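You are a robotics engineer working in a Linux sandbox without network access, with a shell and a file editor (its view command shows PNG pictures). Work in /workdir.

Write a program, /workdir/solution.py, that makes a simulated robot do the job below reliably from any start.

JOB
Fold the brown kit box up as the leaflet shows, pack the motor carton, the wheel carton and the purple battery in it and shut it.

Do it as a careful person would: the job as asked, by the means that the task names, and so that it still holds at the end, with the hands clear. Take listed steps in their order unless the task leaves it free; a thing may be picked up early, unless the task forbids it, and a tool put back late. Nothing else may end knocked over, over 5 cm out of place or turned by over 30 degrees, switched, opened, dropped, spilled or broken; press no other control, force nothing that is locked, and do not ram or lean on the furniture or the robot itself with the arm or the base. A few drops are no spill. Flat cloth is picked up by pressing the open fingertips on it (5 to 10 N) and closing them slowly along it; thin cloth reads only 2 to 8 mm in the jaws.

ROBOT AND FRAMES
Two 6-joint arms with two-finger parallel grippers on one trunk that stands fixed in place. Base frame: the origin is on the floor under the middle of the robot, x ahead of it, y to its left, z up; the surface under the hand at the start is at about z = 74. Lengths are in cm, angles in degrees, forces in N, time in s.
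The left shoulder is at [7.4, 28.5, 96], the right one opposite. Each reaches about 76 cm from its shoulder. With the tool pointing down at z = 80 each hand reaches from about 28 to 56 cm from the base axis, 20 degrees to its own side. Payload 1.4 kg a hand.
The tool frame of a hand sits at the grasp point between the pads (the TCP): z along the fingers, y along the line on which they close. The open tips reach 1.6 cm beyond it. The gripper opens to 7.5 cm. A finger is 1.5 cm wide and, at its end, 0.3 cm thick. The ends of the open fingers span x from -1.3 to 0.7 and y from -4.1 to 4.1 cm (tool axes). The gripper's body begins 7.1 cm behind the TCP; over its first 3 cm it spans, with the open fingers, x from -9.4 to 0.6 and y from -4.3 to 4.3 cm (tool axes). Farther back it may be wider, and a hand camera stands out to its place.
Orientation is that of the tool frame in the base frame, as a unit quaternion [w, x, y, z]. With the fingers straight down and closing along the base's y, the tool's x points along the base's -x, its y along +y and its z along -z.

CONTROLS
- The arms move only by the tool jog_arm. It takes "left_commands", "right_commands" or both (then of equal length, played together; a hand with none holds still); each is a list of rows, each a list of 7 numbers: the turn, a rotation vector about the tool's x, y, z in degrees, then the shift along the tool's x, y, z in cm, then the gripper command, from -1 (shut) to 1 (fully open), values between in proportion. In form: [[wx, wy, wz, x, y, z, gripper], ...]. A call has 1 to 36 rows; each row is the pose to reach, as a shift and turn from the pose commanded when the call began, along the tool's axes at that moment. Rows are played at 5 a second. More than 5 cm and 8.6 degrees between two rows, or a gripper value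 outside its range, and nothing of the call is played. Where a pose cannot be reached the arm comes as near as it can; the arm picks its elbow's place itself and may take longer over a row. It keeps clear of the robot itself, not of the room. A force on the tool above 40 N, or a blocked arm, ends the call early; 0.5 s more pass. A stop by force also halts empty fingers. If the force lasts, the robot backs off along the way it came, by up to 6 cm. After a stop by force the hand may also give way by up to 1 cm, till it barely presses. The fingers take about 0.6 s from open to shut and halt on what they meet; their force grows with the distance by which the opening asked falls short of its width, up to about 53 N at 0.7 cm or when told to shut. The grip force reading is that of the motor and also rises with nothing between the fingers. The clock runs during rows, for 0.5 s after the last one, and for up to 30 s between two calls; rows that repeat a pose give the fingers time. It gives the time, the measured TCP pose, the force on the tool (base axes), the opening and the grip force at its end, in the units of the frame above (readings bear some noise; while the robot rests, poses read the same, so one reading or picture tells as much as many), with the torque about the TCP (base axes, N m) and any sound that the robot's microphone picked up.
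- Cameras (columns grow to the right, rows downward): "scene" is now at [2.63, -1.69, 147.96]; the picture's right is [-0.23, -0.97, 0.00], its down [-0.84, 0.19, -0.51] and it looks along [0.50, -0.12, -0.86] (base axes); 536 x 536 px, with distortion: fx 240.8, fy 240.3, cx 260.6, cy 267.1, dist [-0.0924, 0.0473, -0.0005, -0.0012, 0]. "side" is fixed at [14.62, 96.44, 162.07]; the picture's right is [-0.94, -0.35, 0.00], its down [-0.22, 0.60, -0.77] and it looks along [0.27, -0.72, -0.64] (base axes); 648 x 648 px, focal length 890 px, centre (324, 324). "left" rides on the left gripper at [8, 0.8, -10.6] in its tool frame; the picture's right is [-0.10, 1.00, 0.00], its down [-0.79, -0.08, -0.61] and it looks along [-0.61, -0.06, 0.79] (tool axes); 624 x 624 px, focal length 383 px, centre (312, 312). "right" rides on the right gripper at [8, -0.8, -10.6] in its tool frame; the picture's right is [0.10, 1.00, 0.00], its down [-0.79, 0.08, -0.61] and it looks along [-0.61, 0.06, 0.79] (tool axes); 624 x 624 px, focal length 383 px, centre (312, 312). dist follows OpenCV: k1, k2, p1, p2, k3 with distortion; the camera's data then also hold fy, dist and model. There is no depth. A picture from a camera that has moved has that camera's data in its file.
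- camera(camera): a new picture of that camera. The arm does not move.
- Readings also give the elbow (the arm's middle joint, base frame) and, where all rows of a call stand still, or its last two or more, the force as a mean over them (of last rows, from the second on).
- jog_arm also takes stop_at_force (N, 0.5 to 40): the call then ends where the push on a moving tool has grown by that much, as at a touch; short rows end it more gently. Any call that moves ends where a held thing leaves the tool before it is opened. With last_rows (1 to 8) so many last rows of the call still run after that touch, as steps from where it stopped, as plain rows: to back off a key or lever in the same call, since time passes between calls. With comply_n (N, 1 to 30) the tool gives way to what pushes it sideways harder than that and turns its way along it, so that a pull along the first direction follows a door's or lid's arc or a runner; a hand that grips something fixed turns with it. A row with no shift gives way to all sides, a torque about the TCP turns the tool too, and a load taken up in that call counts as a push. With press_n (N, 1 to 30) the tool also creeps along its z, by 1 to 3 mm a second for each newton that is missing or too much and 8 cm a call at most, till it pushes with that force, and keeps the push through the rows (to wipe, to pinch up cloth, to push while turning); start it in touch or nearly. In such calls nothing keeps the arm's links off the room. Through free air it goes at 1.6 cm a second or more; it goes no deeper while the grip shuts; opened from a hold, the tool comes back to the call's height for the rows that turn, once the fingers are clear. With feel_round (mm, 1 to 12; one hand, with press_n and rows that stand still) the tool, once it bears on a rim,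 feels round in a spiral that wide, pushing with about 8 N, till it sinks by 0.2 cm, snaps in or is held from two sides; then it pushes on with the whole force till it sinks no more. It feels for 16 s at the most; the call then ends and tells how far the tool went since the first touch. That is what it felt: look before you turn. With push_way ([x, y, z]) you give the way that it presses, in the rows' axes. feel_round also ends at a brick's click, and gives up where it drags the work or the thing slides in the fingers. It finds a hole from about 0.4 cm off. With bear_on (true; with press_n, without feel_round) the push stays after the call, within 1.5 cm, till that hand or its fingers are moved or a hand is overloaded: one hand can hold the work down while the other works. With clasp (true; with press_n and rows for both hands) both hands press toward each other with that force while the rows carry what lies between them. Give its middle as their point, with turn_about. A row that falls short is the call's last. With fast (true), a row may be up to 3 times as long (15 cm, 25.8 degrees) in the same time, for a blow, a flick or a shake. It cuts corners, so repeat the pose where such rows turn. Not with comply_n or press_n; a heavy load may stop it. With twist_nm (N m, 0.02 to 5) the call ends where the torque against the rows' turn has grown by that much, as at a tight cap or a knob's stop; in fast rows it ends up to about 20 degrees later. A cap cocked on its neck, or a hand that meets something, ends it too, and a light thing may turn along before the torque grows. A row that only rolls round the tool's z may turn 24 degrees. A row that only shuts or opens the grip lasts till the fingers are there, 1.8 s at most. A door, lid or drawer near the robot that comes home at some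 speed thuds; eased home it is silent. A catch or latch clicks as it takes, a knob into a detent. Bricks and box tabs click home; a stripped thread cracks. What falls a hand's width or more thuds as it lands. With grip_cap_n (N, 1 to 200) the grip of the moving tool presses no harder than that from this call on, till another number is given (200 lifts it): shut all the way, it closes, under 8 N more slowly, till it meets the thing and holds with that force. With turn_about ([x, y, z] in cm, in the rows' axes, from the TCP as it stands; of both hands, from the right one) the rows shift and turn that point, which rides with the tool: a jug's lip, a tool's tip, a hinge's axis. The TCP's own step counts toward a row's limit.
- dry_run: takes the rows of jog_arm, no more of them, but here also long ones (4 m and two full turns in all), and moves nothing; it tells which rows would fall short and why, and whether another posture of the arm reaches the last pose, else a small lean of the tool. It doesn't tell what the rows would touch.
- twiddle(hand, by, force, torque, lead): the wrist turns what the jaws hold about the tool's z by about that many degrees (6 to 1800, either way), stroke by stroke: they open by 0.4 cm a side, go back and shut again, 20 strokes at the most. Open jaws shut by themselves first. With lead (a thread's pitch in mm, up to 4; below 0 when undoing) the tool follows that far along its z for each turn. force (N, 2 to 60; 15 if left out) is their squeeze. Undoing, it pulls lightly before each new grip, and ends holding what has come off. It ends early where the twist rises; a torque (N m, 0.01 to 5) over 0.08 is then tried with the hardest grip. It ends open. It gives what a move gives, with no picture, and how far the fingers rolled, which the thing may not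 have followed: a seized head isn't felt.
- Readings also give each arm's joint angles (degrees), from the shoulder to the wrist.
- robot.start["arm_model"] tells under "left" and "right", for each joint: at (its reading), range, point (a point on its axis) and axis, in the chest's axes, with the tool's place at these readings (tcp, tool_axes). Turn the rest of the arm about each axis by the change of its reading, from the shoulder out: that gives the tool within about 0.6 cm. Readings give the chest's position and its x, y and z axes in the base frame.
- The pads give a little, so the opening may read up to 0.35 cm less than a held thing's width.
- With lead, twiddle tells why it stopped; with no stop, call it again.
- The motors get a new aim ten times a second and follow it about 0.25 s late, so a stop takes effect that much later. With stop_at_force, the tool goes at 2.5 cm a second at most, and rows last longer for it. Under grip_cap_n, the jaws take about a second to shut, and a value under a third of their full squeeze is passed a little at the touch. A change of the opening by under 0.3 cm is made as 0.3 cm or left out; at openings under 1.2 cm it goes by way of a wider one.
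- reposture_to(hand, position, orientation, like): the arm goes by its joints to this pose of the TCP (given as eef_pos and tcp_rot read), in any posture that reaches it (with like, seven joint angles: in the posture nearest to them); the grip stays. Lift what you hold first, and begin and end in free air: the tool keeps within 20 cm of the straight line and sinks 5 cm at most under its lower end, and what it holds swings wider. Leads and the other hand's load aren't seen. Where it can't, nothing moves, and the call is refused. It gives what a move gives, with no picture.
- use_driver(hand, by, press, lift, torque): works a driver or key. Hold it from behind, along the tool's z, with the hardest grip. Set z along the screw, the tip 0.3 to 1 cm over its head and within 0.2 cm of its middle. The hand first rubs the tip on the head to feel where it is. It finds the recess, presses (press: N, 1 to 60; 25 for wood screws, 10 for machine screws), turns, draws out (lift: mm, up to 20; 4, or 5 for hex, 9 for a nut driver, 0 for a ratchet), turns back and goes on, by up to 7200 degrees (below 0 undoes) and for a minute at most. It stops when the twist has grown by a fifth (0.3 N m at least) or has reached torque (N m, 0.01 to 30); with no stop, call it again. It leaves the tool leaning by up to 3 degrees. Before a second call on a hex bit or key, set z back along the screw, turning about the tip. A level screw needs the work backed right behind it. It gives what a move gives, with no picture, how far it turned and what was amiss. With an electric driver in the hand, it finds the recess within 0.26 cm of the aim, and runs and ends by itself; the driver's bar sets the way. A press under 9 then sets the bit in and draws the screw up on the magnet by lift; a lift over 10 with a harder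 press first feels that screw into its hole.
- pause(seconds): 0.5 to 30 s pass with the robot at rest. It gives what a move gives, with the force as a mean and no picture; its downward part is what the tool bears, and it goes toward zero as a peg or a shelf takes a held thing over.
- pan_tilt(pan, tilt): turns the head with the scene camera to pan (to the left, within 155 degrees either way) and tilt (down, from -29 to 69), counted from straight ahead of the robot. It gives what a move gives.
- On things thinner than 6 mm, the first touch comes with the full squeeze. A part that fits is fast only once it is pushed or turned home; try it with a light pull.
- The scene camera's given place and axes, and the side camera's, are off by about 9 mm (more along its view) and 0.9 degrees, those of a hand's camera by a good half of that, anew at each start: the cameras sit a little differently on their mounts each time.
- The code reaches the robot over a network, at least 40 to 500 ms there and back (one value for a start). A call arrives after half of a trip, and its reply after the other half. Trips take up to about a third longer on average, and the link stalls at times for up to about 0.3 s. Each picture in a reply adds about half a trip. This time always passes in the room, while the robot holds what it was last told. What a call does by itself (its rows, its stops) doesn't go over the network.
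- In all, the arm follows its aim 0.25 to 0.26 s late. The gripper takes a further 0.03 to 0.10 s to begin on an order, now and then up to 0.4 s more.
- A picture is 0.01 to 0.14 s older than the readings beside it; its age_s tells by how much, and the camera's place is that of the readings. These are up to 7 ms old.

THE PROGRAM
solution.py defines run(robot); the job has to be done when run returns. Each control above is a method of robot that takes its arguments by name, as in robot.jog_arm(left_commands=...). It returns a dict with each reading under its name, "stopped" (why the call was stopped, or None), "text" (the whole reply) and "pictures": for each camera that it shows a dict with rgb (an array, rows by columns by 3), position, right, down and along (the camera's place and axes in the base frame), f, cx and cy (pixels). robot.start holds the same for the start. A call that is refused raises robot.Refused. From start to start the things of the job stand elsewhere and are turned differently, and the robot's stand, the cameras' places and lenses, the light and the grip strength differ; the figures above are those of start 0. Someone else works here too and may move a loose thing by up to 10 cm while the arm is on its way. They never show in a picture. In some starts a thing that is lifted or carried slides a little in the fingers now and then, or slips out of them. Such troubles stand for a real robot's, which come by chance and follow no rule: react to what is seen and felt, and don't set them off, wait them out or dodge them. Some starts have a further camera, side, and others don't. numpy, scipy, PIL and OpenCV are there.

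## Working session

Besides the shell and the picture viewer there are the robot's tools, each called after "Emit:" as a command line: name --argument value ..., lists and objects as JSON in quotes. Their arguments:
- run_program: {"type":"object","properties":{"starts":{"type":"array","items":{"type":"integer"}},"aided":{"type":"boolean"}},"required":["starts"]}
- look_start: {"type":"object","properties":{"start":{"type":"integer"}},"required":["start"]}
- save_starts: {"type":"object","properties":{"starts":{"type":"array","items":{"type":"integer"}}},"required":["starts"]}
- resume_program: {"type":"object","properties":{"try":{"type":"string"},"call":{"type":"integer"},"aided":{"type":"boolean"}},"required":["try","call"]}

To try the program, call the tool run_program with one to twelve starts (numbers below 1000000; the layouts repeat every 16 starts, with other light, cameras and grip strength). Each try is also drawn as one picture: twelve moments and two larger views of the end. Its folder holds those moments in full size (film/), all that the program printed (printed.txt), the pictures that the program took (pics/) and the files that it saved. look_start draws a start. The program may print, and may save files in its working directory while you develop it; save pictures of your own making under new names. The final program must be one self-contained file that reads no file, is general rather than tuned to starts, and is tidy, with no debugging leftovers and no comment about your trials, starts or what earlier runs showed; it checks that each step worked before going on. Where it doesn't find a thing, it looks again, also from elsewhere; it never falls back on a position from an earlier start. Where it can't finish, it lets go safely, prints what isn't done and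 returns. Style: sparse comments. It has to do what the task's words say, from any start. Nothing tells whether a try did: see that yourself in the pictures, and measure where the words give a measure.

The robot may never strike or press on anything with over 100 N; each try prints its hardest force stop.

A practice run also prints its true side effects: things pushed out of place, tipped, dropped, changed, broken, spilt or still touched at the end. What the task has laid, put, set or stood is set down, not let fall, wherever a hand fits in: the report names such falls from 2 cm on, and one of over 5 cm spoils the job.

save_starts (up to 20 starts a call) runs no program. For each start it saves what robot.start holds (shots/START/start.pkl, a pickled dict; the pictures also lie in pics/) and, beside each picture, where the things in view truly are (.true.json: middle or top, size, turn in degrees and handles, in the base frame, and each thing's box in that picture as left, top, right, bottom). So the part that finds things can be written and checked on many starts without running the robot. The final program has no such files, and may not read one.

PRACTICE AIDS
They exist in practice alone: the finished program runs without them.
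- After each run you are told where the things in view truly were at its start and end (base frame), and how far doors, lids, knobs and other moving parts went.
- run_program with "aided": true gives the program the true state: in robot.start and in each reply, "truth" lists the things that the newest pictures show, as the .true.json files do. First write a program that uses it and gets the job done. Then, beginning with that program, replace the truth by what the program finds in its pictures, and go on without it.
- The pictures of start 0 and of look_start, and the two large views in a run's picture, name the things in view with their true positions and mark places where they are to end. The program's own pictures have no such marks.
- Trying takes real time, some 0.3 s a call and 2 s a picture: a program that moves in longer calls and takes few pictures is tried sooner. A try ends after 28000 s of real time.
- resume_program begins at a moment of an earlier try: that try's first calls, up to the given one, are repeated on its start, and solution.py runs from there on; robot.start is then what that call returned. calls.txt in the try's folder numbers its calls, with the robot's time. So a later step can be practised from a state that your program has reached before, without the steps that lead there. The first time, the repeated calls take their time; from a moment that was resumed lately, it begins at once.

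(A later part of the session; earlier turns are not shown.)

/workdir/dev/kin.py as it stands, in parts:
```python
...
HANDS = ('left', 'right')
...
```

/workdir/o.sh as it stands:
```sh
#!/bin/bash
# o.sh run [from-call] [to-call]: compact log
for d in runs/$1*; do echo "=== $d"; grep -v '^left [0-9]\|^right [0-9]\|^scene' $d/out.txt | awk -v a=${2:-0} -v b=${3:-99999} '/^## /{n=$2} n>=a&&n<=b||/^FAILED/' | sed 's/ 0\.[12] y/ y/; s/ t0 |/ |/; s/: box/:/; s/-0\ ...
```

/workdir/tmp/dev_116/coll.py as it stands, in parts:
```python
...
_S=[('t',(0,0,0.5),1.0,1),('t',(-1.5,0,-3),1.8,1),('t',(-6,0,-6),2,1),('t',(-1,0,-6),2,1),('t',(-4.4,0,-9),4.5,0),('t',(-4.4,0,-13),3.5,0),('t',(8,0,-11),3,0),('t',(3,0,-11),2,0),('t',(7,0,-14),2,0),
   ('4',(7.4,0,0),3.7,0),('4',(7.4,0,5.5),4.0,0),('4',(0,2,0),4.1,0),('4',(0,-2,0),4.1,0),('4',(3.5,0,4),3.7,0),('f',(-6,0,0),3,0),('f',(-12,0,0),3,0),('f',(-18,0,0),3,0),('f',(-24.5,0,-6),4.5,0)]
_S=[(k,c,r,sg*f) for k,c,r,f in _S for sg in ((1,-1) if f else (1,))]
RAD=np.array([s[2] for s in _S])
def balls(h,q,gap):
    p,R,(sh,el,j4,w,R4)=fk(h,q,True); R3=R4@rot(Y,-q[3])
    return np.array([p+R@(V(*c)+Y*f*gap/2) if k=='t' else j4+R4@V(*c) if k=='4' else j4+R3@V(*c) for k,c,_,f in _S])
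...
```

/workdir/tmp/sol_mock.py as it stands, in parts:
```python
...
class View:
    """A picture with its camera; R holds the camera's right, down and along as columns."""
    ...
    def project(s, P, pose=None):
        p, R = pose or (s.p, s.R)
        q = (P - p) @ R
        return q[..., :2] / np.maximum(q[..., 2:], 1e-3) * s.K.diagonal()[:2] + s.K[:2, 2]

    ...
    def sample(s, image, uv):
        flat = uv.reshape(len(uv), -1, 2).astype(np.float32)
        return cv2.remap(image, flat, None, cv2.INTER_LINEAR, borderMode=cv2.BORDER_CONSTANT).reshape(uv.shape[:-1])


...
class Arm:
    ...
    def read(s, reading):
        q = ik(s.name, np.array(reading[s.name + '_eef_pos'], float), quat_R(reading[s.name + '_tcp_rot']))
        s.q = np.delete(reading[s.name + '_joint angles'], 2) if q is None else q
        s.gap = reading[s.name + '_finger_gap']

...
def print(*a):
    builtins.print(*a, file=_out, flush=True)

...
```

```bash
cd /workdir && ./o.sh 123_start9 | grep -v 'seen\|landed\|again\|taken\|pinched' | cut -c1-170 | head -130
```

```text
=== runs/123_start9
[5 15s] dragged: 0.1 0.4 y5 |  | l 1.5,23.9,0.3 e 0,0.2,0 F 0,-1,-10 g 0/37 | r -3.0,-6.5,0.4 e 0.7,-0.4,0.1 F -1,1,-7 g 0/46
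edge 22.0 end -43.0 foot [200.  200.  200.   55.5  55.5  55.   55.   58.5] [array([-0.4, -0.2, -0.1, -3.4, -1.5, -1.7]), array([-0.5,  0.1,  0. , -2.2,  0.7, -0.6])]
gauge [ 1.41 -0.28 -0.87]
## 35 drag [38. 15.  0.]
[37 122s] dragged: -0.1 0.3 y1 |  | l -3.7,23.8,0.3 e 0,-0.1,0 F 0,0,-8 g 0/43 | r -4.2,-5.9,0.4 e -0.2,0.2,0.1 F 0,0,-9 g 0/42
[46 133s] look: -0.1 0.3 y1 | 
## 46 start far side
[49 145s] ear: 0 0.1 y-0 | RBE 18 | l 12.5,10.2,3.3 e -0.8,0,-0.7 F 0,0,1 g 5.0/0
[51 153s] start: 0 0.1 y-0 | RS 20 RBE 38 | l 12.3,10.4,4.8 e -0.5,0,0.5 F 1,-0,-1 g 5.0/0
[61 164s] look: 0 0.1 y-0 | RS 20 RBE 38
## 61 raise side right
[64 177s] sweep: -0.2 0.3 y2 | RS 83 RBE 38 | l 10.0,2.7,4.1 e 1.1,0.2,0.5 F -1,-0,-0 g 2.4/1
[74 187s] look: -0.1 0.4 y2 | RS 37 RBE 38
## 74 bend side right
[81 204s] over 150: -0.2 -0.2 y-0 | RS 145 RFE -14 RBE -15 | l 7.2,2.3,1.6 e 0,-0.2,0.3 F 2,0,-4 g 0.3/60
[82 235s] held: -0.2 -0.2 y-0 | RS 149 RFE -33 RBE -35 | l 7.1,2.3,1.3 e -0.1,-0.2,0 F 1,0,-5 g 0.2/54
[92 248s] look: 0.7 -0.5 y-0 | RS 89 RFE -17 RBE -5
## 92 start near side
[100 269s] tilted: -5.6 -0.1 9.4 y-2 t66 | BW 22 LID 7 LS 56 RS 50 | l -2.7,7.6,19.8 e 1.1,-0.3,0.4 F -3,1,2 g 0.2/60 | r -11.0,-2.9,1.2 e -0.1,0.1,0.9 F 1,1,-19 g 0/46
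[103 276s] down: -0.3 0 0.3 y-1 t1 | BW 5 LS 28 RS 90 RBE -3 | l 9.0,7.8,2.6 e -0.2,-0.1,0.2 F 0,-0,-1 g 0.2/59 | r -13.1,-6.1,5.2 e 0,-0.2,-0.1 F -0,0,-0 g 0/46
[113 286s] look: -0.3 0 y-1 | BW 4 LS 28 RS 89 RFE -16 RBE -3
## 113 raise side left
[116 299s] sweep: 0.2 -0.1 y0 | LS 86 RS 89 RFE -16 RBE -3 | r -9.2,-2.6,3.1 e -0.3,-0.1,-0.5 F -0,-0,2 g 2.4/1
[126 309s] look: 0.2 -0.1 y0 | LS 60 RS 89 RFE -16 RBE -3
## 126 bend side left
[133 326s] over 154: 1.6 1.1 y-14 | BW 4 LS 145 LFE -16 LBE -17 RS 89 RFE -16 RBE -3 | r -6.3,0,1.5 e 1.2,0.9,0.3 F 1,-2,0 g 0.2/60
[134 357s] held: 1.4 0.9 0.3 y-13 t1 | BW 4 LS 149 LFE -33 LBE -33 RS 89 RFE -16 RBE -3 | r -6.4,-0.3,1.4 e 1.0,0.6,0.3 F -0,-1,-2 g 0.2/60
[144 371s] look: 0.1 0.2 y-1 | BW 4 LS 88 LFE -16 LBE -17 RS 89 RFE -16 RBE -3
## 144 tow [38.5 17.5  0. ]
[159 393s] look: -0.5 -0.7 y0 | BW 4 LS 88 LFE -16 LBE -17 RS 87 RFE -16 RBE -3
## 159 fold front ear left
[167 412s] ear: -0.6 0.4 y1 | BW 4 LS 83 LFE 160 LBE -17 RS 87 RFE -16 | r -8.3,-4.2,2.2 e -0.6,0.2,0 F -0,1,-2 g 0/43
[178 426s] look: 0.6 0 y-1 | BW 4 LS 90 LFE 84 LBE -17 RS 87 RFE -16 RBE -3
## 178 tow [38.5 17.5  0. ]
   !! 180 left hand out of reach: row 8 (row 8: the arm would meet the other arm; short by 0.7 cm and 0 degrees)
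tow: a move fell short
   !! 181 right hand out of reach: row 4 (row 4: joint 4 at its end (1 is at the shoulder); short by 0.8 cm and 0 degrees)
[191 442s] look: 0 0.2 y-1 | BW 4 LS 90 LFE 84 LBE -17 RS 87 RFE -16 RBE -3
## 191 tow [38.5 17.5  0. ]
[207 464s] look: -0.2 -0.8 y-1 | BW 4 LS 89 LFE 84 LBE -17 RS 88 RFE -16 RBE -3
## 207 tow [38.5 17.5  0. ]
   !! 209 left hand out of reach: row 6 (row 6: the arm would meet the other arm; short by 0.3 cm and 0 degrees)
tow: a move fell short
   !! 210 right hand out of reach: row 4 (row 4: joint 4 at its end (1 is at the shoulder); short by 2.1 cm and 0 degrees)
[219 479s] look: 0.1 0 y-1 | BW 4 LS 89 LFE 84 LBE -17 RS 88 RFE -16 RBE -3
## 219 tow [38.5 17.5  0. ]
[234 500s] look: -0.5 -0.8 y-1 | BW 4 LS 89 LFE 84 LBE -17 RS 88 RFE -16 RBE -3
## 234 tow [38.5 17.5  0. ]
   !! 236 left hand out of reach: row 8 (row 8: the arm would meet the other arm; short by 1.0 cm and 0 degrees)
tow: a move fell short
   !! 237 right hand out of reach: row 4 (row 4: joint 4 at its end (1 is at the shoulder); short by 2.3 cm and 0 degrees)
[246 515s] look: 0 0.1 y-1 | BW 4 LS 89 LFE 84 LBE -17 RS 88 RFE -16 RBE -3
## 246 tow [38.5 17.5  0. ]
[261 536s] look: -0.6 -0.4 y-1 | BW 4 LS 89 LFE 84 LBE -17 RS 87 RFE -16 RBE -3
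## 261 fold front ear right
[270 556s] ear: -0.2 -0.1 y-0 | BW 4 LS 89 LFE 84 RS 82 RFE 172 RBE -3 | r 8.6,-4.1,2.9 e 0.9,0.2,0.6 F 1,0,-1 g 0/46
[282 571s] look: -0.6 0 y-0 | BW 4 LS 89 LFE 84 LBE -17 RS 89 RFE 92 RBE -3
## 282 start front
[290 590s] tilted: -0.2 -1.8 5.5 y-0 t38 | FW 37 BW 4 LS 88 LFE 84 RS 90 RFE 91 RBE -3 | l 9.1,1.2,10.6 e -0.1,0.2,0 F 0,-0,1 g 0.2/60 | r 1.9,-12.2,0.4 e -0.1,-0.2,0.1 F
[293 597s] down: -0.3 0 y-0 | FW 16 BW 4 LS 88 LFE 83 RS 90 RFE 91 RBE -3 | l 8.9,5.6,2.3 e -0.2,0.1,-0.1 F 0,-0,-2 g 0.2/60 | r 2.0,-16.6,8.4 e 0.1,0.4,0.1 F -1,-2,5 g 0
[302 607s] look: -0.3 0 y-0 | FW 16 BW 4 LS 88 LFE 83 LBE -17 RS 89 RFE 91 RBE -3
## 302 roll front
   !! 307 stopped in row 4 (right hand): the held thing left the tool
[308 629s] low: 0.2 0 y-1 | FW 90 WT 98 IW 60 BW 4 LS 90 LFE 90 LBE -17 RS 90 RFE 90 RBE -3 | r 0.2,-7.4,0.7 e 0.2,0,0.2 F -0,0,-4 g 2.7/5
[309 631s] shut: 0.2 0 y-1 | FW 90 WT 70 IW 110 BW 4 LS 90 LFE 90 LBE -17 RS 90 RFE 90 RBE -3 | r 0.3,-8.4,0.5 e 0.3,-0.1,0 F 0,0,1 g 0.8/46
   !! 310 heard: click, click
[310 634s] seat: 0.2 0 y-1 | FW 90 WT 81 IW 100 BW 4 LS 90 LFE 90 LBE -17 RS 90 RFE 90 RBE -3 | r 0.5,-8.3,0.6 e 0.5,0,0.1 F -1,-1,-8 g 0.9/6
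[322 651s] look: 0.2 0.1 y-1 | BW 4 LBE -17 RBE -3
## 322 fold back ears
[329 671s] ear: 1.2 -0.5 y-3 | BW 4 LBE -9 | l -9.2,4.8,1.4 e -2.0,0.4,-0.6 F -0,-1,-1 g 0/46
[333 684s] ear: -0.7 -0.5 y2 | BW 5 RBE -3 | l 9.3,4.6,2.7 e 2.1,0.2,0.7 F -0,-1,1 g 0/46
[343 698s] look: -1.1 0.3 y2 | BW 4 LBE -10 RBE -3
## 343 fold back ears
[349 716s] ear: 1.6 -1.1 y-4 | BW 4 LBE -9 | l -9.0,4.7,1.6 e -1.7,0.2,-0.3 F 0,0,1 g 0/42
[353 729s] ear: 1.9 -0.3 y-4 | BW 4 LBE -10 RBE -5 | l 8.9,4.2,2.5 e 1.7,-0.2,0.6 F 0,-1,-1 g 0/42
[363 744s] look: 1.8 -0.3 y-4 | BW 4 LBE -10 RBE -5
## 363 fold back ears
[369 762s] ear: 1.6 -1.0 y-4 | BW 4 LBE -9 | l -9.0,4.7,1.4 e -1.8,0.2,-0.5 F 0,0,3 g 0/40
[373 774s] ear: 1.8 -0.3 y-4 | BW 5 RBE -3 | l 9.0,4.1,2.6 e 1.8,-0.3,0.6 F 0,-0,-0 g 0/41
[383 790s] look: 1.8 -0.3 y-4 | BW 5 LBE -9 RBE -3
## 383 fold back ears
[390 810s] ear: 1.1 -0.7 y-2 | BW 4 LBE -9 | l -9.3,5.0,1.4 e -2.1,0.5,-0.5 F 0,-0,1 g 0/42
[394 822s] ear: -0.8 -0.2 y2 | BW 4 RBE -3 | l 9.3,4.7,2.5 e 2.1,0.3,0.5 F -0,-1,0 g 0/41
[404 838s] look: -0.8 0.2 y2 | BW 4 LBE -9 RBE -3
## 404 fold back ears
[410 856s] ear: 1.5 -1.0 y-4 | BW 4 LBE -9 | l -8.6,4.6,1.4 e -1.4,0.2,-0.5 F -0,0,1 g 0/42
[414 868s] ear: 1.8 -0.2 y-4 | BW 4 LBE -9 RBE -3 | l 8.8,4.0,2.6 e 1.6,-0.5,0.6 F 0,0,-0 g 0/41
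[424 883s] look: 1.8 -0.2 y-4 | BW 4 LBE -9 RBE -3
FAILED could not fold back ears ['exp:1917', 'proceed:1726']
[424 883s] at failure: 0.1 0.3 y-1 | BW 4 LBE -9 RBE -3 | l -9.1,19.1,20.0 e 0,-0.1,0 F -0,0,-0 g 7.5/0 | r -8.5,-15.0,20.2 e 0,-0.2,0.2 F -0,0,3 g 7.5/0
```

```bash
cd /workdir && ./o.sh 123_start15 | grep  '##\|look\|gauge\|!!\|MOVED\|FAIL\|edge\|lean\|set:\|gripped\|pressed' | cut -c1-150 | head -130
```

```text
edge 24.5 end -57.0 foot [200.  200.  200.   69.5  69.   69.  200.  200. ] [array([-0.8,  0.1,  0.9,  3.1, -1.7, -0.9]), array([ 0.5,  0. ,  0.8,  3.6
gauge [-1.75 09 08]
## 61 drag [38.5 12.   0. ]
[72 211s] look: 0.5 -0.3 y1 | 
## 72 start far side
[87 242s] look: 0.7 -0.2 y-1 | RS 9 RBE 40
## 87 start far side
   !! 92 right hand out of reach: row 7 (row 7: the arm would meet the other arm; short by 0.3 cm and 0 degrees)
   !! 93 left hand out of reach: row 3 (row 3: the arm would meet the other arm; short by 1.0 cm and 0 degrees)
   !! 93 right hand out of reach: row 3 (row 3: the arm would meet the other arm; short by 1.9 cm and 0 degrees)
[102 268s] look: -0.1 0.1 y-0 | RS 23 RBE 41
## 102 raise side right
[115 292s] look: -0.4 0.1 y1 | RS 38 RBE 41
## 115 bend side right
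[133 353s] look: 0.8 -0.8 y0 | RS 90 RFE -19 RBE -5
## 133 start near side
[153 390s] look: 0.3 -0.7 y-1 | LS 26 RS 90 RFE -19
## 153 tow [38.5 12.   0. ]
[168 411s] look: 1.0 -0.6 y-1 | LS 26 RS 90 RFE -19
## 168 raise side left
[181 434s] look: -0.1 -0.2 y1 | LS 65 RS 86 RFE -19
## 181 bend side left
[199 496s] look: 0.4 0.2 y0 | LS 87 LFE -14 LBE -14 RS 86 RFE -19
## 199 fold front ear left
[219 530s] look: 1.0 0.1 y0 | LS 89 LFE 91 LBE -14 RS 86 RFE -19
## 219 fold front ear right
[239 564s] look: -0.6 0.1 y-0 | LS 89 LFE 91 LBE -14 RS 90 RFE 92
## 239 start front
[259 601s] look: -0.3 -0.2 y1 | FW 16 LS 89 LFE 90 LBE -14 RS 89 RFE 91
## 259 roll front
   !! 264 stopped in row 4 (right hand): the held thing left the tool
   !! 267 heard: click, click
[279 645s] look: -0.2 0 y0 | LBE -14
## 279 fold back ears
[299 692s] look: -0.1 0.2 y-1 | LBE 91 RBE 93
## 299 raise back
[318 740s] look: -0.2 -0.1 y-1 | BW 36 LID 3 LBE 91 RBE 93
## 318 fold wing left
[340 802s] look: 0.1 0.3 y1 | BW 35 LBE 91 LLW 58 RBE 93
## 340 fold wing right
[362 864s] look: 0.1 -0.4 y-0 | BW 35 LBE 91 LLW 58 RBE 92 RLW 52
## 362 press wing left
[370 891s] pressed: 0.1 -0.3 y-0 | LLW 170 | l -4.2,22.4,0.3 e -0.6,-0.1,0 F 0,0,-11 g 1.7/0
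[380 908s] look: 0.1 -0.3 y-0 | LBE 91 LLW 95 RBE 92 RLW 52
## 380 press wing right
[387 932s] pressed: -0.3 0.1 y0 | RLW 170 | l 3.8,22.6,0.1 e 0.2,0.1,-0.2 F -0,-0,-11 g 1.8/0
[397 949s] look: -0.3 0.1 y0 | LBE 90 LLW 95 RBE 92 RLW 95
## 397 raise back
[416 999s] look: -0.1 0.2 y-0 | BW 35 LID 3 LBE 90 LLW 94 RBE 92 RLW 95
## 416 fold flap
[435 1062s] look: -0.5 0.2 y-0 | BW 36 LID 3 FLAP 74 LBE 90 LLW 94 RBE 92 RLW 94
## 435 pack motor carton
[439 1076s] gripped 3.2: -0.4 -0.1 y-0 | BW 36 LID 3 FLAP 74 LBE 90 LLW 94 RBE 92 RLW 94 | r 13.1,-39.2,1.2 e -0.3,-0.2,-0.3 F -1,0,2 g 3.2/27
[442 1088s] set: -0.4 -0.1 y-0 | BW 36 FLAP 74 LBE 90 RBE 92 | r 3.1,0.2,1.1 e -0.7,-0.6,-0.4 F 0,0,-2 g 3.2/26
[451 1098s] look: -0.4 0 y-0 | BW 36 LID 3 FLAP 74 LBE 90 LLW 94 RBE 92 RLW 94
## 451 pack wheel carton
[455 1111s] gripped 4.4: -0.4 -0.1 y-0 | BW 36 LID 3 FLAP 74 LBE 90 LLW 94 RBE 92 RLW 94 | r 7.8,-44.4,1.5 e -0.1,0,-0.1 F -0,0,1 g 4.3/28
[458 1123s] set: -0.4 -0.1 y-0 | BW 36 FLAP 74 LBE 90 RBE 92 | r -3.8,2.5,1.3 e -0.4,-0.7,-0.2 F 0,1,-3 g 4.3/28
[467 1133s] look: -0.4 -0.1 y-0 | BW 36 LID 3 FLAP 74 LBE 90 LLW 94 RBE 92 RLW 94
## 467 pack purple battery
[471 1147s] gripped 2.6: -0.4 -0.1 y-0 | BW 36 LID 3 FLAP 74 LBE 90 LLW 94 RBE 92 RLW 94 | r 2.3,-49.9,1.3 e -0.2,-0.2,-0.3 F -1,1,3 g 2.5/26
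[474 1159s] set: -0.4 -0.1 y-0 | BW 36 FLAP 74 LBE 90 RBE 92 | r -4.0,-3.5,1.0 e -0.6,-0.7,-0.4 F 0,0,-1 g 2.5/26
[482 1167s] look: -0.4 -0.1 y-0 | BW 36 LID 3 FLAP 74 LBE 90 LLW 94 RBE 92 RLW 94
## 482 shut lid
[489 1194s] lean 35 4: 0.1 -0.3 y1 | BW 91 LID 61 FLAP 78 LBE 91 LLW 94 RLW 94 | l -0.5,2.4,8.6 e -0.5,-0.6,0.4 F 3,-5,-8 g 0/39 | r 1.8,-9.3,3.8 e 0.
[490 1196s] lean 27 7: 0.1 -0.3 y1 | BW 91 LID 69 FLAP 95 LBE 91 LLW 94 | l -0.5,1.9,7.7 e -0.5,-0.7,0.3 F 2,-4,-11 g 0/39 | r 1.0,-9.7,3.4 e 0,-0.8,-
[491 1198s] lean 19 10: 0.1 -0.3 y1 | BW 88 LID 86 FLAP 101 LBE 91 LLW 94 | l -0.6,1.8,6.3 e -0.6,-0.6,-0.7 F -2,-0,-5 g 0/39 | r 0.7,-9.6,3.5 e -0.3,
[492 1200s] pressed: -0.3 -0.7 y-1 | BW 88 LID 94 FLAP 86 LBE 90 LLW 94 | l -0.9,1.6,5.2 e -0.9,-0.5,-0.3 F 1,1,-13 g 0/39 | r 0.3,-10.0,6.7 e 0.1,-0.
[500 1211s] look: -0.2 -0.7 y-1 | BW 88 LID 94 FLAP 86 LBE 90 LLW 94 RBE 90 RLW 94
```

```bash
cd /workdir && python3 - <<'E'
import pickle,numpy as np
np.set_printoptions(suppress=True,precision=1,linewidth=200)
L,P,K=pickle.load(open('runs/123_start9/log.pkl','rb'))
for c,k,r in L:
    if 170<=c<=197 and 'left_eef_pos' in r: print(c,k,np.array(r['left_eef_pos']),np.array(r['left_joint angles']),np.array(r['right_eef_pos']),np.array(r['right_joint angles']))
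E
ls runs/123_start5/ runs/123_start5/pics | head -40; cat dev/coll.py
```

```text
170 jog_arm [28.4 25.7 83.2] [ -1.    6.4   0.  134.4  45.5  59.4 -88.9] [31.5  4.9 85.2] [ 49.3  27.6   0.  101.6  27.8  69.5 -36.7]
171 jog_arm [28.3 28.6 85.7] [ -7.7   5.1   0.  129.5  56.3  60.5 -96.5] [31.5  4.9 85.2] [ 49.3  27.6   0.  101.6  27.8  69.5 -36.7]
172 jog_arm [41.3 35.9 95.5] [ -1.8  15.2   0.   93.3  69.3  91.3 -96.2] [41.7  1.3 96. ] [ 46.8  48.9   0.   40.   81.8  94.2 -49.1]
175 jog_arm [29.3 36.  95.7] [ -3.   -8.9   0.  118.3  68.   91.3 -83.9] [29.8  1.3 95.7] [ 57.3  36.3   0.   62.1  80.5  94.3 -24.9]
179 jog_arm [46.3 19.3 84.9] [ 15.1  41.2   0.   77.4  63.4  76.3 -73.1] [29.8  1.3 95.7] [ 57.3  36.2   0.   62.3  80.5  94.3 -24.8]
180 jog_arm [46.2 19.4 79. ] [ 15.   46.    0.   83.3  52.8  76.3 -73.1] [29.8  1.2 95.7] [ 57.3  36.2   0.   62.3  80.5  94.3 -24.8]
181 jog_arm [45.8 20.4 80.3] [ 13.7  45.7   0.   80.7  58.3  76.3 -73.5] [29.8  1.5 99. ] [ 57.4  36.4   0.   54.2  86.8  94.3 -24.5]
182 reposture_to [45.9 22.2 84.2] [ 11.4  42.4   0.   77.3  65.7  76.4 -75.3] [29.6  1.2 99. ] [ 57.4  36.4   0.   54.2  87.5  94.3 -24.5]
183 reposture_to [45.4 22.4 84.4] [ 11.3  42.3   0.   77.3  67.   76.4 -75.6] [ 28.9  -0.8 104.2] [ 56.7  23.8   0.   60.8  84.8  94.5 -24.9]
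184 jog_arm [46.  25.2 84.9] [  7.4  41.7   0.   77.   68.   76.5 -78.8] [ 29.1  -0.8 103.7] [ 56.6  23.8   0.   62.1  83.5  94.5 -25.4]
185 jog_arm [42.  35.6 95.4] [ -1.3  17.2   0.   90.9  70.1  91.4 -95.8] [42.7  1.3 95.3] [ 45.8  49.7   0.   40.   80.   94.  -50.1]
188 jog_arm [29.9 35.7 95.4] [ -2.1  -6.8   0.  117.1  68.   91.4 -82.9] [30.3  1.2 95.4] [ 56.4  37.3   0.   61.3  80.8  93.8 -25.6]
192 jog_arm [46.4 19.6 85.1] [ 14.7  41.1   0.   77.   63.9  76.3 -73.3] [30.3  1.2 95.4] [ 56.4  37.3   0.   61.3  80.8  93.8 -25.5]
193 jog_arm [46.  19.5 78. ] [ 14.8  46.6   0.   84.5  51.1  76.3 -72.8] [30.3  1.2 95.4] [ 56.4  37.2   0.   61.4  80.8  93.8 -25.5]
194 jog_arm [46.1 19.5 77.9] [ 14.8  46.8   0.   84.5  50.8  76.2 -72.9] [30.3  1.2 95.4] [ 56.4  37.2   0.   61.4  80.8  93.8 -25.5]
195 jog_arm [46.1 19.4 77.9] [ 14.9  46.8   0.   84.5  50.7  76.2 -72.9] [30.3  1.2 95.4] [ 56.4  37.2   0.   61.4  80.8  93.8 -25.5]
196 jog_arm [46.1 19.4 77.9] [ 14.9  46.8   0.   84.4  50.7  76.2 -72.9] [30.3  1.1 95.4] [ 56.4  37.2   0.   61.4  80.8  93.8 -25.5]
197 jog_arm [46.1 19.7 77.9] [ 14.5  46.7   0.   84.7  50.7  76.  -73.9] [30.3  1.1 95.4] [ 56.4  37.2   0.   61.4  80.8  93.8 -25.5]
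runs/123_start5/:
calls.txt
cps.pkl
film
film.png
log.pkl
out.txt
pics
printed.txt
solution.py

runs/123_start5/pics:
000_left.json
000_left.png
000_right.json
000_right.png
000_scene.json
000_scene.png
000_side.json
000_side.png
003_scene.json
003_scene.png
011_scene.json
011_scene.png
019_scene.json
019_scene.png
021_left.json
021_left.png
024_left.json
024_left.png
026_left.json
026_left.png
029_left.json
029_left.png
032_left.json
032_left.png
035_left.json
035_left.png
039_right.json
039_right.png
import numpy as np
from kin import *
_S=[('t',(0,0,0.5),1.0,1),('t',(-1.5,0,-3),1.8,1),('t',(-6,0,-6),2,1),('t',(-1,0,-6),2,1),('t',(-4.4,0,-9),4.5,0),('t',(-4.4,0,-13),3.5,0),('t',(8,0,-11),3,0),('t',(3,0,-11),2,0),('t',(7,0,-14),2,0),
   ('4',(7.4,0,0),3.7,0),('4',(7.4,0,5.5),4.0,0),('4',(0,2,0),4.1,0),('4',(0,-2,0),4.1,0),('4',(3.5,0,4),3.7,0),('f',(-6,0,0),3,0),('f',(-12,0,0),3,0),('f',(-18,0,0),3,0),('f',(-24.5,0,-6),4.5,0)]
_S=[(k,c,r,sg*f) for k,c,r,f in _S for sg in ((1,-1) if f else (1,))]
RAD=np.array([s[2] for s in _S])
def balls(h,q,gap):
    p,R,(sh,el,j4,w,R4)=fk(h,q,True); R3=R4@rot(Y,-q[3])
    return np.array([p+R@(V(*c)+Y*f*gap/2) if k=='t' else j4+R4@V(*c) if k=='4' else j4+R3@V(*c) for k,c,_,f in _S])
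def apart(ql,qr,gl,gr):
    a,b=balls('left',ql,gl),balls('right',qr,gr)
    return (np.linalg.norm(a[:,None]-b[None],axis=2)-RAD[:,None]-RAD[None]).min()
def plate(h,q,gap):
    a=balls(h,q,gap)[:-2]; d=np.maximum(np.maximum(a-(16,45,89.3),V(-20,-45,83)-a),0)
    return (np.linalg.norm(d,axis=1)-RAD[:-2]).min()
def floor(h,q,gap):
    return (balls(h,q,gap)[4:,2]-RAD[4:]).min()-74
def items(q,gap,centres):
    a=balls('right',q,gap); d=np.inf
    for c in centres:
        d=min(d,(np.hypot(np.maximum(np.linalg.norm(a[:,:2]-c[:2],axis=1)-3,0),np.maximum(a[:,2]-77.4,0))-RAD).min())
    return d
```

View /workdir/runs/123_start5/film.png

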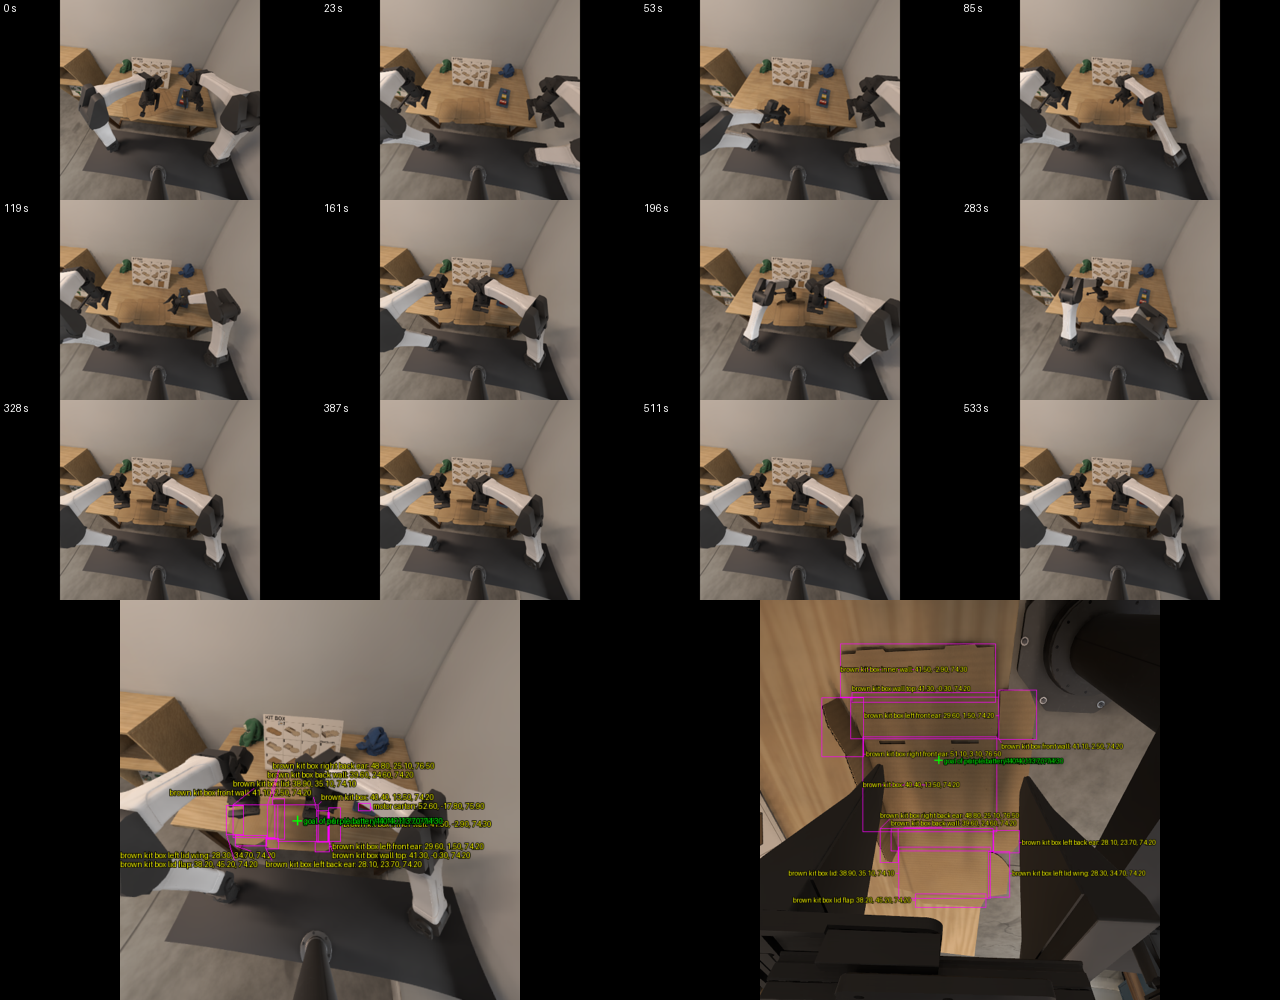

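```bash
cd /workdir && cat > tmp/edge.py <<'E'
exec(open('/workdir/dev/lib.py').read())
ims=[]
for run in ('123_start5','123_start8','123_start9','123_start15'):
    L,P,K=pickle.load(open(f'runs/{run}/log.pkl','rb'))
    cp=pickle.load(open(f'runs/{run}/cps.pkl','rb')); k0=[k for k in sorted(cp) if pickle.loads(cp[k])['table']][0]; S=pickle.loads(cp[k0])
    sc=[p for p in P if p['cam']=='scene' and p['call']<=k0][-1]
    v=View(sc['pic']); v.p,v.R=S['head']
    xs=np.arange(10,50,0.2); ys=np.arange(60,-62,-0.2)
    G=np.stack(np.broadcast_arrays(ys[None]*0+xs[::-1,None],ys[None]+0*xs[:,None],74.),-1)
    im=np.stack([v.sample(v.rgb[...,k].astype(np.float32),v.project(G)) for k in (2,1,0)],-1).astype(np.uint8)
    e=S['table']['edge']; r=int((xs[-1]-e)/0.2); im[r,::8]=(0,255,0)
    ims.append(cv2.resize(im,None,fx=2,fy=1.5)); print(run,e,S['gauge'])
cv2.imwrite('tmp/a.png',np.vstack(ims))
E
python3 tmp/edge.py
```

```text
123_start5 28.0 [ 0.11 -1.68 -3.2 ]
123_start8 18.0 [-1.9   0.01  0.04]
123_start9 22.0 [ 1.41 -0.28 -0.87]
123_start15 24.5 [-1.75 -0.09 -0.08]
```

View /workdir/tmp/a.png

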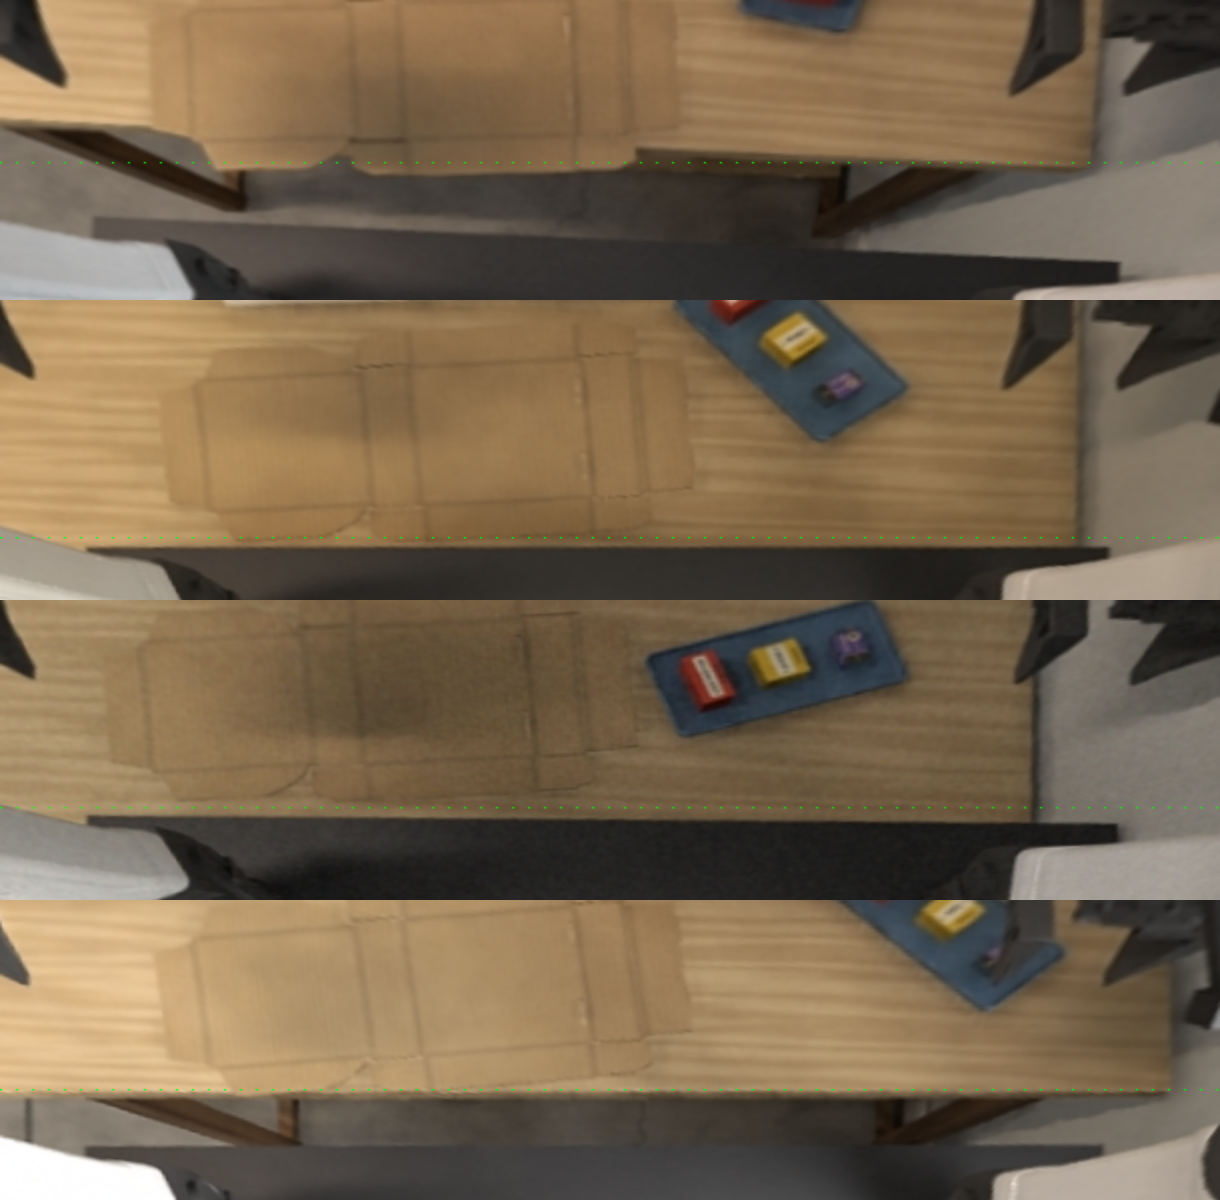

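```bash
cd /workdir && cat > tmp/cc.py <<'E'
import pickle,numpy as np,sys,glob,re
sys.path.insert(0,'dev')
import coll
from kin import *
np.set_printoptions(suppress=True,precision=1,linewidth=200)
for d in sorted(glob.glob('runs/1[012]*'))+sorted(glob.glob('runs/09*')):
    try: txt=open(d+'/out.txt').read(); L=pickle.load(open(d+'/log.pkl','rb'))[0]
    except Exception as e: continue
    calls=sorted({int(m) for m in re.findall(r'!! (\d+) .*meet the other arm',txt)})
    R={c:r for c,k,r in L}
    for c in calls:
        if c not in R: continue
        r=R[c]; q=[np.delete(r[h+'_joint angles'],2) for h in HANDS]; g=[r[h+'_finger_gap'] for h in HANDS]
        a,b=coll.balls('left',q[0],g[0]),coll.balls('right',q[1],g[1])
        D=np.linalg.norm(a[:,None]-b[None],axis=2)-coll.RAD[:,None]-coll.RAD[None]
        idx=np.dstack(np.unravel_index(np.argsort(D.ravel())[:3],D.shape))[0]
        print(d,c,[(round(D[i,j],1),coll._S[i][:2],coll._S[j][:2]) for i,j in idx])
E
python3 tmp/cc.py | sed 's/np.float64//g'; grep -n '^ *18[01]\b' runs/123_start9/calls.txt | cut -c1-600
```

```text
runs/112_start11 75 [((5.0), ('f', (-18, 0, 0)), ('t', (-4.4, 0, -9))), ((5.0), ('f', (-18, 0, 0)), ('t', (-6, 0, -6))), ((6.0), ('f', (-12, 0, 0)), ('t', (-6, 0, -6)))]
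runs/112_start11 76 [((4.9), ('f', (-18, 0, 0)), ('t', (-6, 0, -6))), ((5.1), ('f', (-18, 0, 0)), ('t', (-4.4, 0, -9))), ((6.3), ('f', (-12, 0, 0)), ('t', (-6, 0, -6)))]
runs/119_start11 552 [((-0.2), ('t', (-4.4, 0, -9)), ('4', (0, 2, 0))), ((0.0), ('t', (-4.4, 0, -9)), ('4', (3.5, 0, 4))), ((0.1), ('4', (7.4, 0, 5.5)), ('f', (-6, 0, 0)))]
runs/119_start11 553 [((-0.1), ('t', (-4.4, 0, -9)), ('4', (0, 2, 0))), ((0.2), ('4', (7.4, 0, 5.5)), ('f', (-6, 0, 0))), ((0.2), ('t', (-4.4, 0, -9)), ('4', (3.5, 0, 4)))]
runs/123_start15 92 [((2.7), ('f', (-24.5, 0, -6)), ('4', (7.4, 0, 5.5))), ((3.9), ('f', (-24.5, 0, -6)), ('4', (3.5, 0, 4))), ((7.4), ('f', (-24.5, 0, -6)), ('4', (0, 2, 0)))]
runs/123_start15 93 [((3.0), ('f', (-24.5, 0, -6)), ('4', (7.4, 0, 5.5))), ((4.1), ('f', (-24.5, 0, -6)), ('4', (3.5, 0, 4))), ((7.6), ('f', (-24.5, 0, -6)), ('4', (0, 2, 0)))]
runs/123_start9 180 [((5.2), ('f', (-18, 0, 0)), ('4', (7.4, 0, 5.5))), ((5.7), ('f', (-12, 0, 0)), ('4', (7.4, 0, 5.5))), ((6.7), ('f', (-24.5, 0, -6)), ('4', (7.4, 0, 5.5)))]
runs/123_start9 209 [((4.3), ('f', (-12, 0, 0)), ('4', (7.4, 0, 5.5))), ((4.5), ('f', (-18, 0, 0)), ('4', (7.4, 0, 5.5))), ((5.6), ('f', (-18, 0, 0)), ('4', (3.5, 0, 4)))]
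runs/123_start9 236 [((4.0), ('f', (-12, 0, 0)), ('4', (7.4, 0, 5.5))), ((4.1), ('f', (-18, 0, 0)), ('4', (7.4, 0, 5.5))), ((5.5), ('f', (-18, 0, 0)), ('4', (3.5, 0, 4)))]
runs/092_start11 269 [((3.2), ('t', (-4.4, 0, -9)), ('4', (7.4, 0, 5.5))), ((3.6), ('t', (-6, 0, -6)), ('4', (7.4, 0, 5.5))), ((3.6), ('t', (-6, 0, -6)), ('4', (7.4, 0, 5.5)))]
180:180 432.1 s jog_arm
181:181 434.1 s jog_arm
```

```bash
cd /workdir && grep -h '!!' runs/123_start15/out.txt runs/123_start8/out.txt runs/116*/out.txt | cut -c1-420 | head -14; sed -n '/^## 72/,/^## 102/p' runs/123_start15/out.txt | cut -c1-200
```

```text
   !! 92 right hand out of reach, approached as far as the arm can: row 7 (row 7: the arm would meet the other arm; short by 0.3 cm and 0.0 degrees)
   !! 93 left hand out of reach, approached as far as the arm can: row 3 (row 3: the arm would meet the other arm; short by 1.0 cm and 0.0 degrees)
   !! 93 right hand out of reach, approached as far as the arm can: row 3 (row 3: the arm would meet the other arm; short by 1.9 cm and 0.0 degrees)
   !! 264 stopped in row 4 (right hand): the held thing left the tool; the commanded pose is now the measured one
   !! 267 heard: click, click
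   !! 82 right hand out of reach, approached as far as the arm can: row 2 (row 2: the arm would meet the robot's body; short by 0.4 cm and 1.0 degrees)
   !! 83 right hand out of reach, approached as far as the arm can: row 3 (row 3: the arm would meet the robot's body; short by 1.9 cm and 0.0 degrees)
   !! 101 right hand out of reach, approached as far as the arm can: row 2 (row 2: the arm would meet the robot's body; short by 1.1 cm and 2.0 degrees)
   !! 102 right hand out of reach, approached as far as the arm can: row 3 (row 3: the arm would meet the robot's body; short by 1.7 cm and 0.0 degrees)
   !! 211 stopped in row 17 (right hand): the held thing left the tool; the commanded pose is now the measured one
   !! 213 stopped in row 5 (right hand): the held thing left the tool; the commanded pose is now the measured one
   !! 219 heard: click, click
   !! 30 stopped (right hand): the force on the tool passed its limit at 40 N (the readings are from after the stop); the commanded pose is now the measured one
   !! 115 stopped (right hand): the force on the tool passed its limit at 40 N (the readings are from after the stop); the commanded pose is now the measured one
## 72 start far side
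[74 218s] landed: box -0.2 0.0 0.1 y1 t0 |  | l 14.2,11.3,-0.2 e -0.1,0.1,-0.2 F 0,-0,-2 g 5.0/0
[75 223s] ear: box -0.2 0.0 0.1 y-0 t0 | RBE 17 | l 12.9,10.2,3.5 e -0.3,-0.0,-0.5 F 0,0,0 g 5.0/0
[76 225s] again: box -0.2 0.0 0.1 y-0 t0 | RBE 17 | l 13.8,11.0,-0.2 e -0.5,-0.3,-0.2 F 0,0,-2 g 5.0/0
[77 232s] start: box -0.1 0.0 0.2 y-0 t0 | RBE 78 | l 8.6,10.6,4.4 e -4.2,0.2,0.1 F 5,-1,-2 g 5.0/0
[87 242s] look: box 0.7 -0.2 0.1 y-1 t0 | RS 9 RBE 40
     seen [0.1 0.  0. ] 231/1.2 269/1.6 232/1.2 257/1.6 204/1.3
## 87 start far side
[89 250s] landed: box -0.1 -0.0 0.1 y-0 t0 | RS 8 RBE 30 | l 13.8,11.1,-0.2 e -0.5,-0.1,-0.2 F -0,0,-1 g 5.0/0
[90 256s] start: box -0.1 -0.0 0.1 y-0 t0 | RS 24 RBE 41 | l 12.5,10.0,4.9 e -0.3,-0.3,0.6 F 1,0,-1 g 5.0/0
   !! 92 right hand out of reach, approached as far as the arm can: row 7 (row 7: the arm would meet the other arm; short by 0.3 cm and 0.0 degrees)
start far side: a move fell short
   !! 93 left hand out of reach, approached as far as the arm can: row 3 (row 3: the arm would meet the other arm; short by 1.0 cm and 0.0 degrees)
   !! 93 right hand out of reach, approached as far as the arm can: row 3 (row 3: the arm would meet the other arm; short by 1.9 cm and 0.0 degrees)
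[102 268s] look: box -0.1 0.1 0.1 y-0 t0 | RS 23 RBE 41
     seen [ 0.2  0.  -0.1] 234/1.2 256/1.6 234/1.2 259/1.6 212/1.3
## 102 raise side right
```

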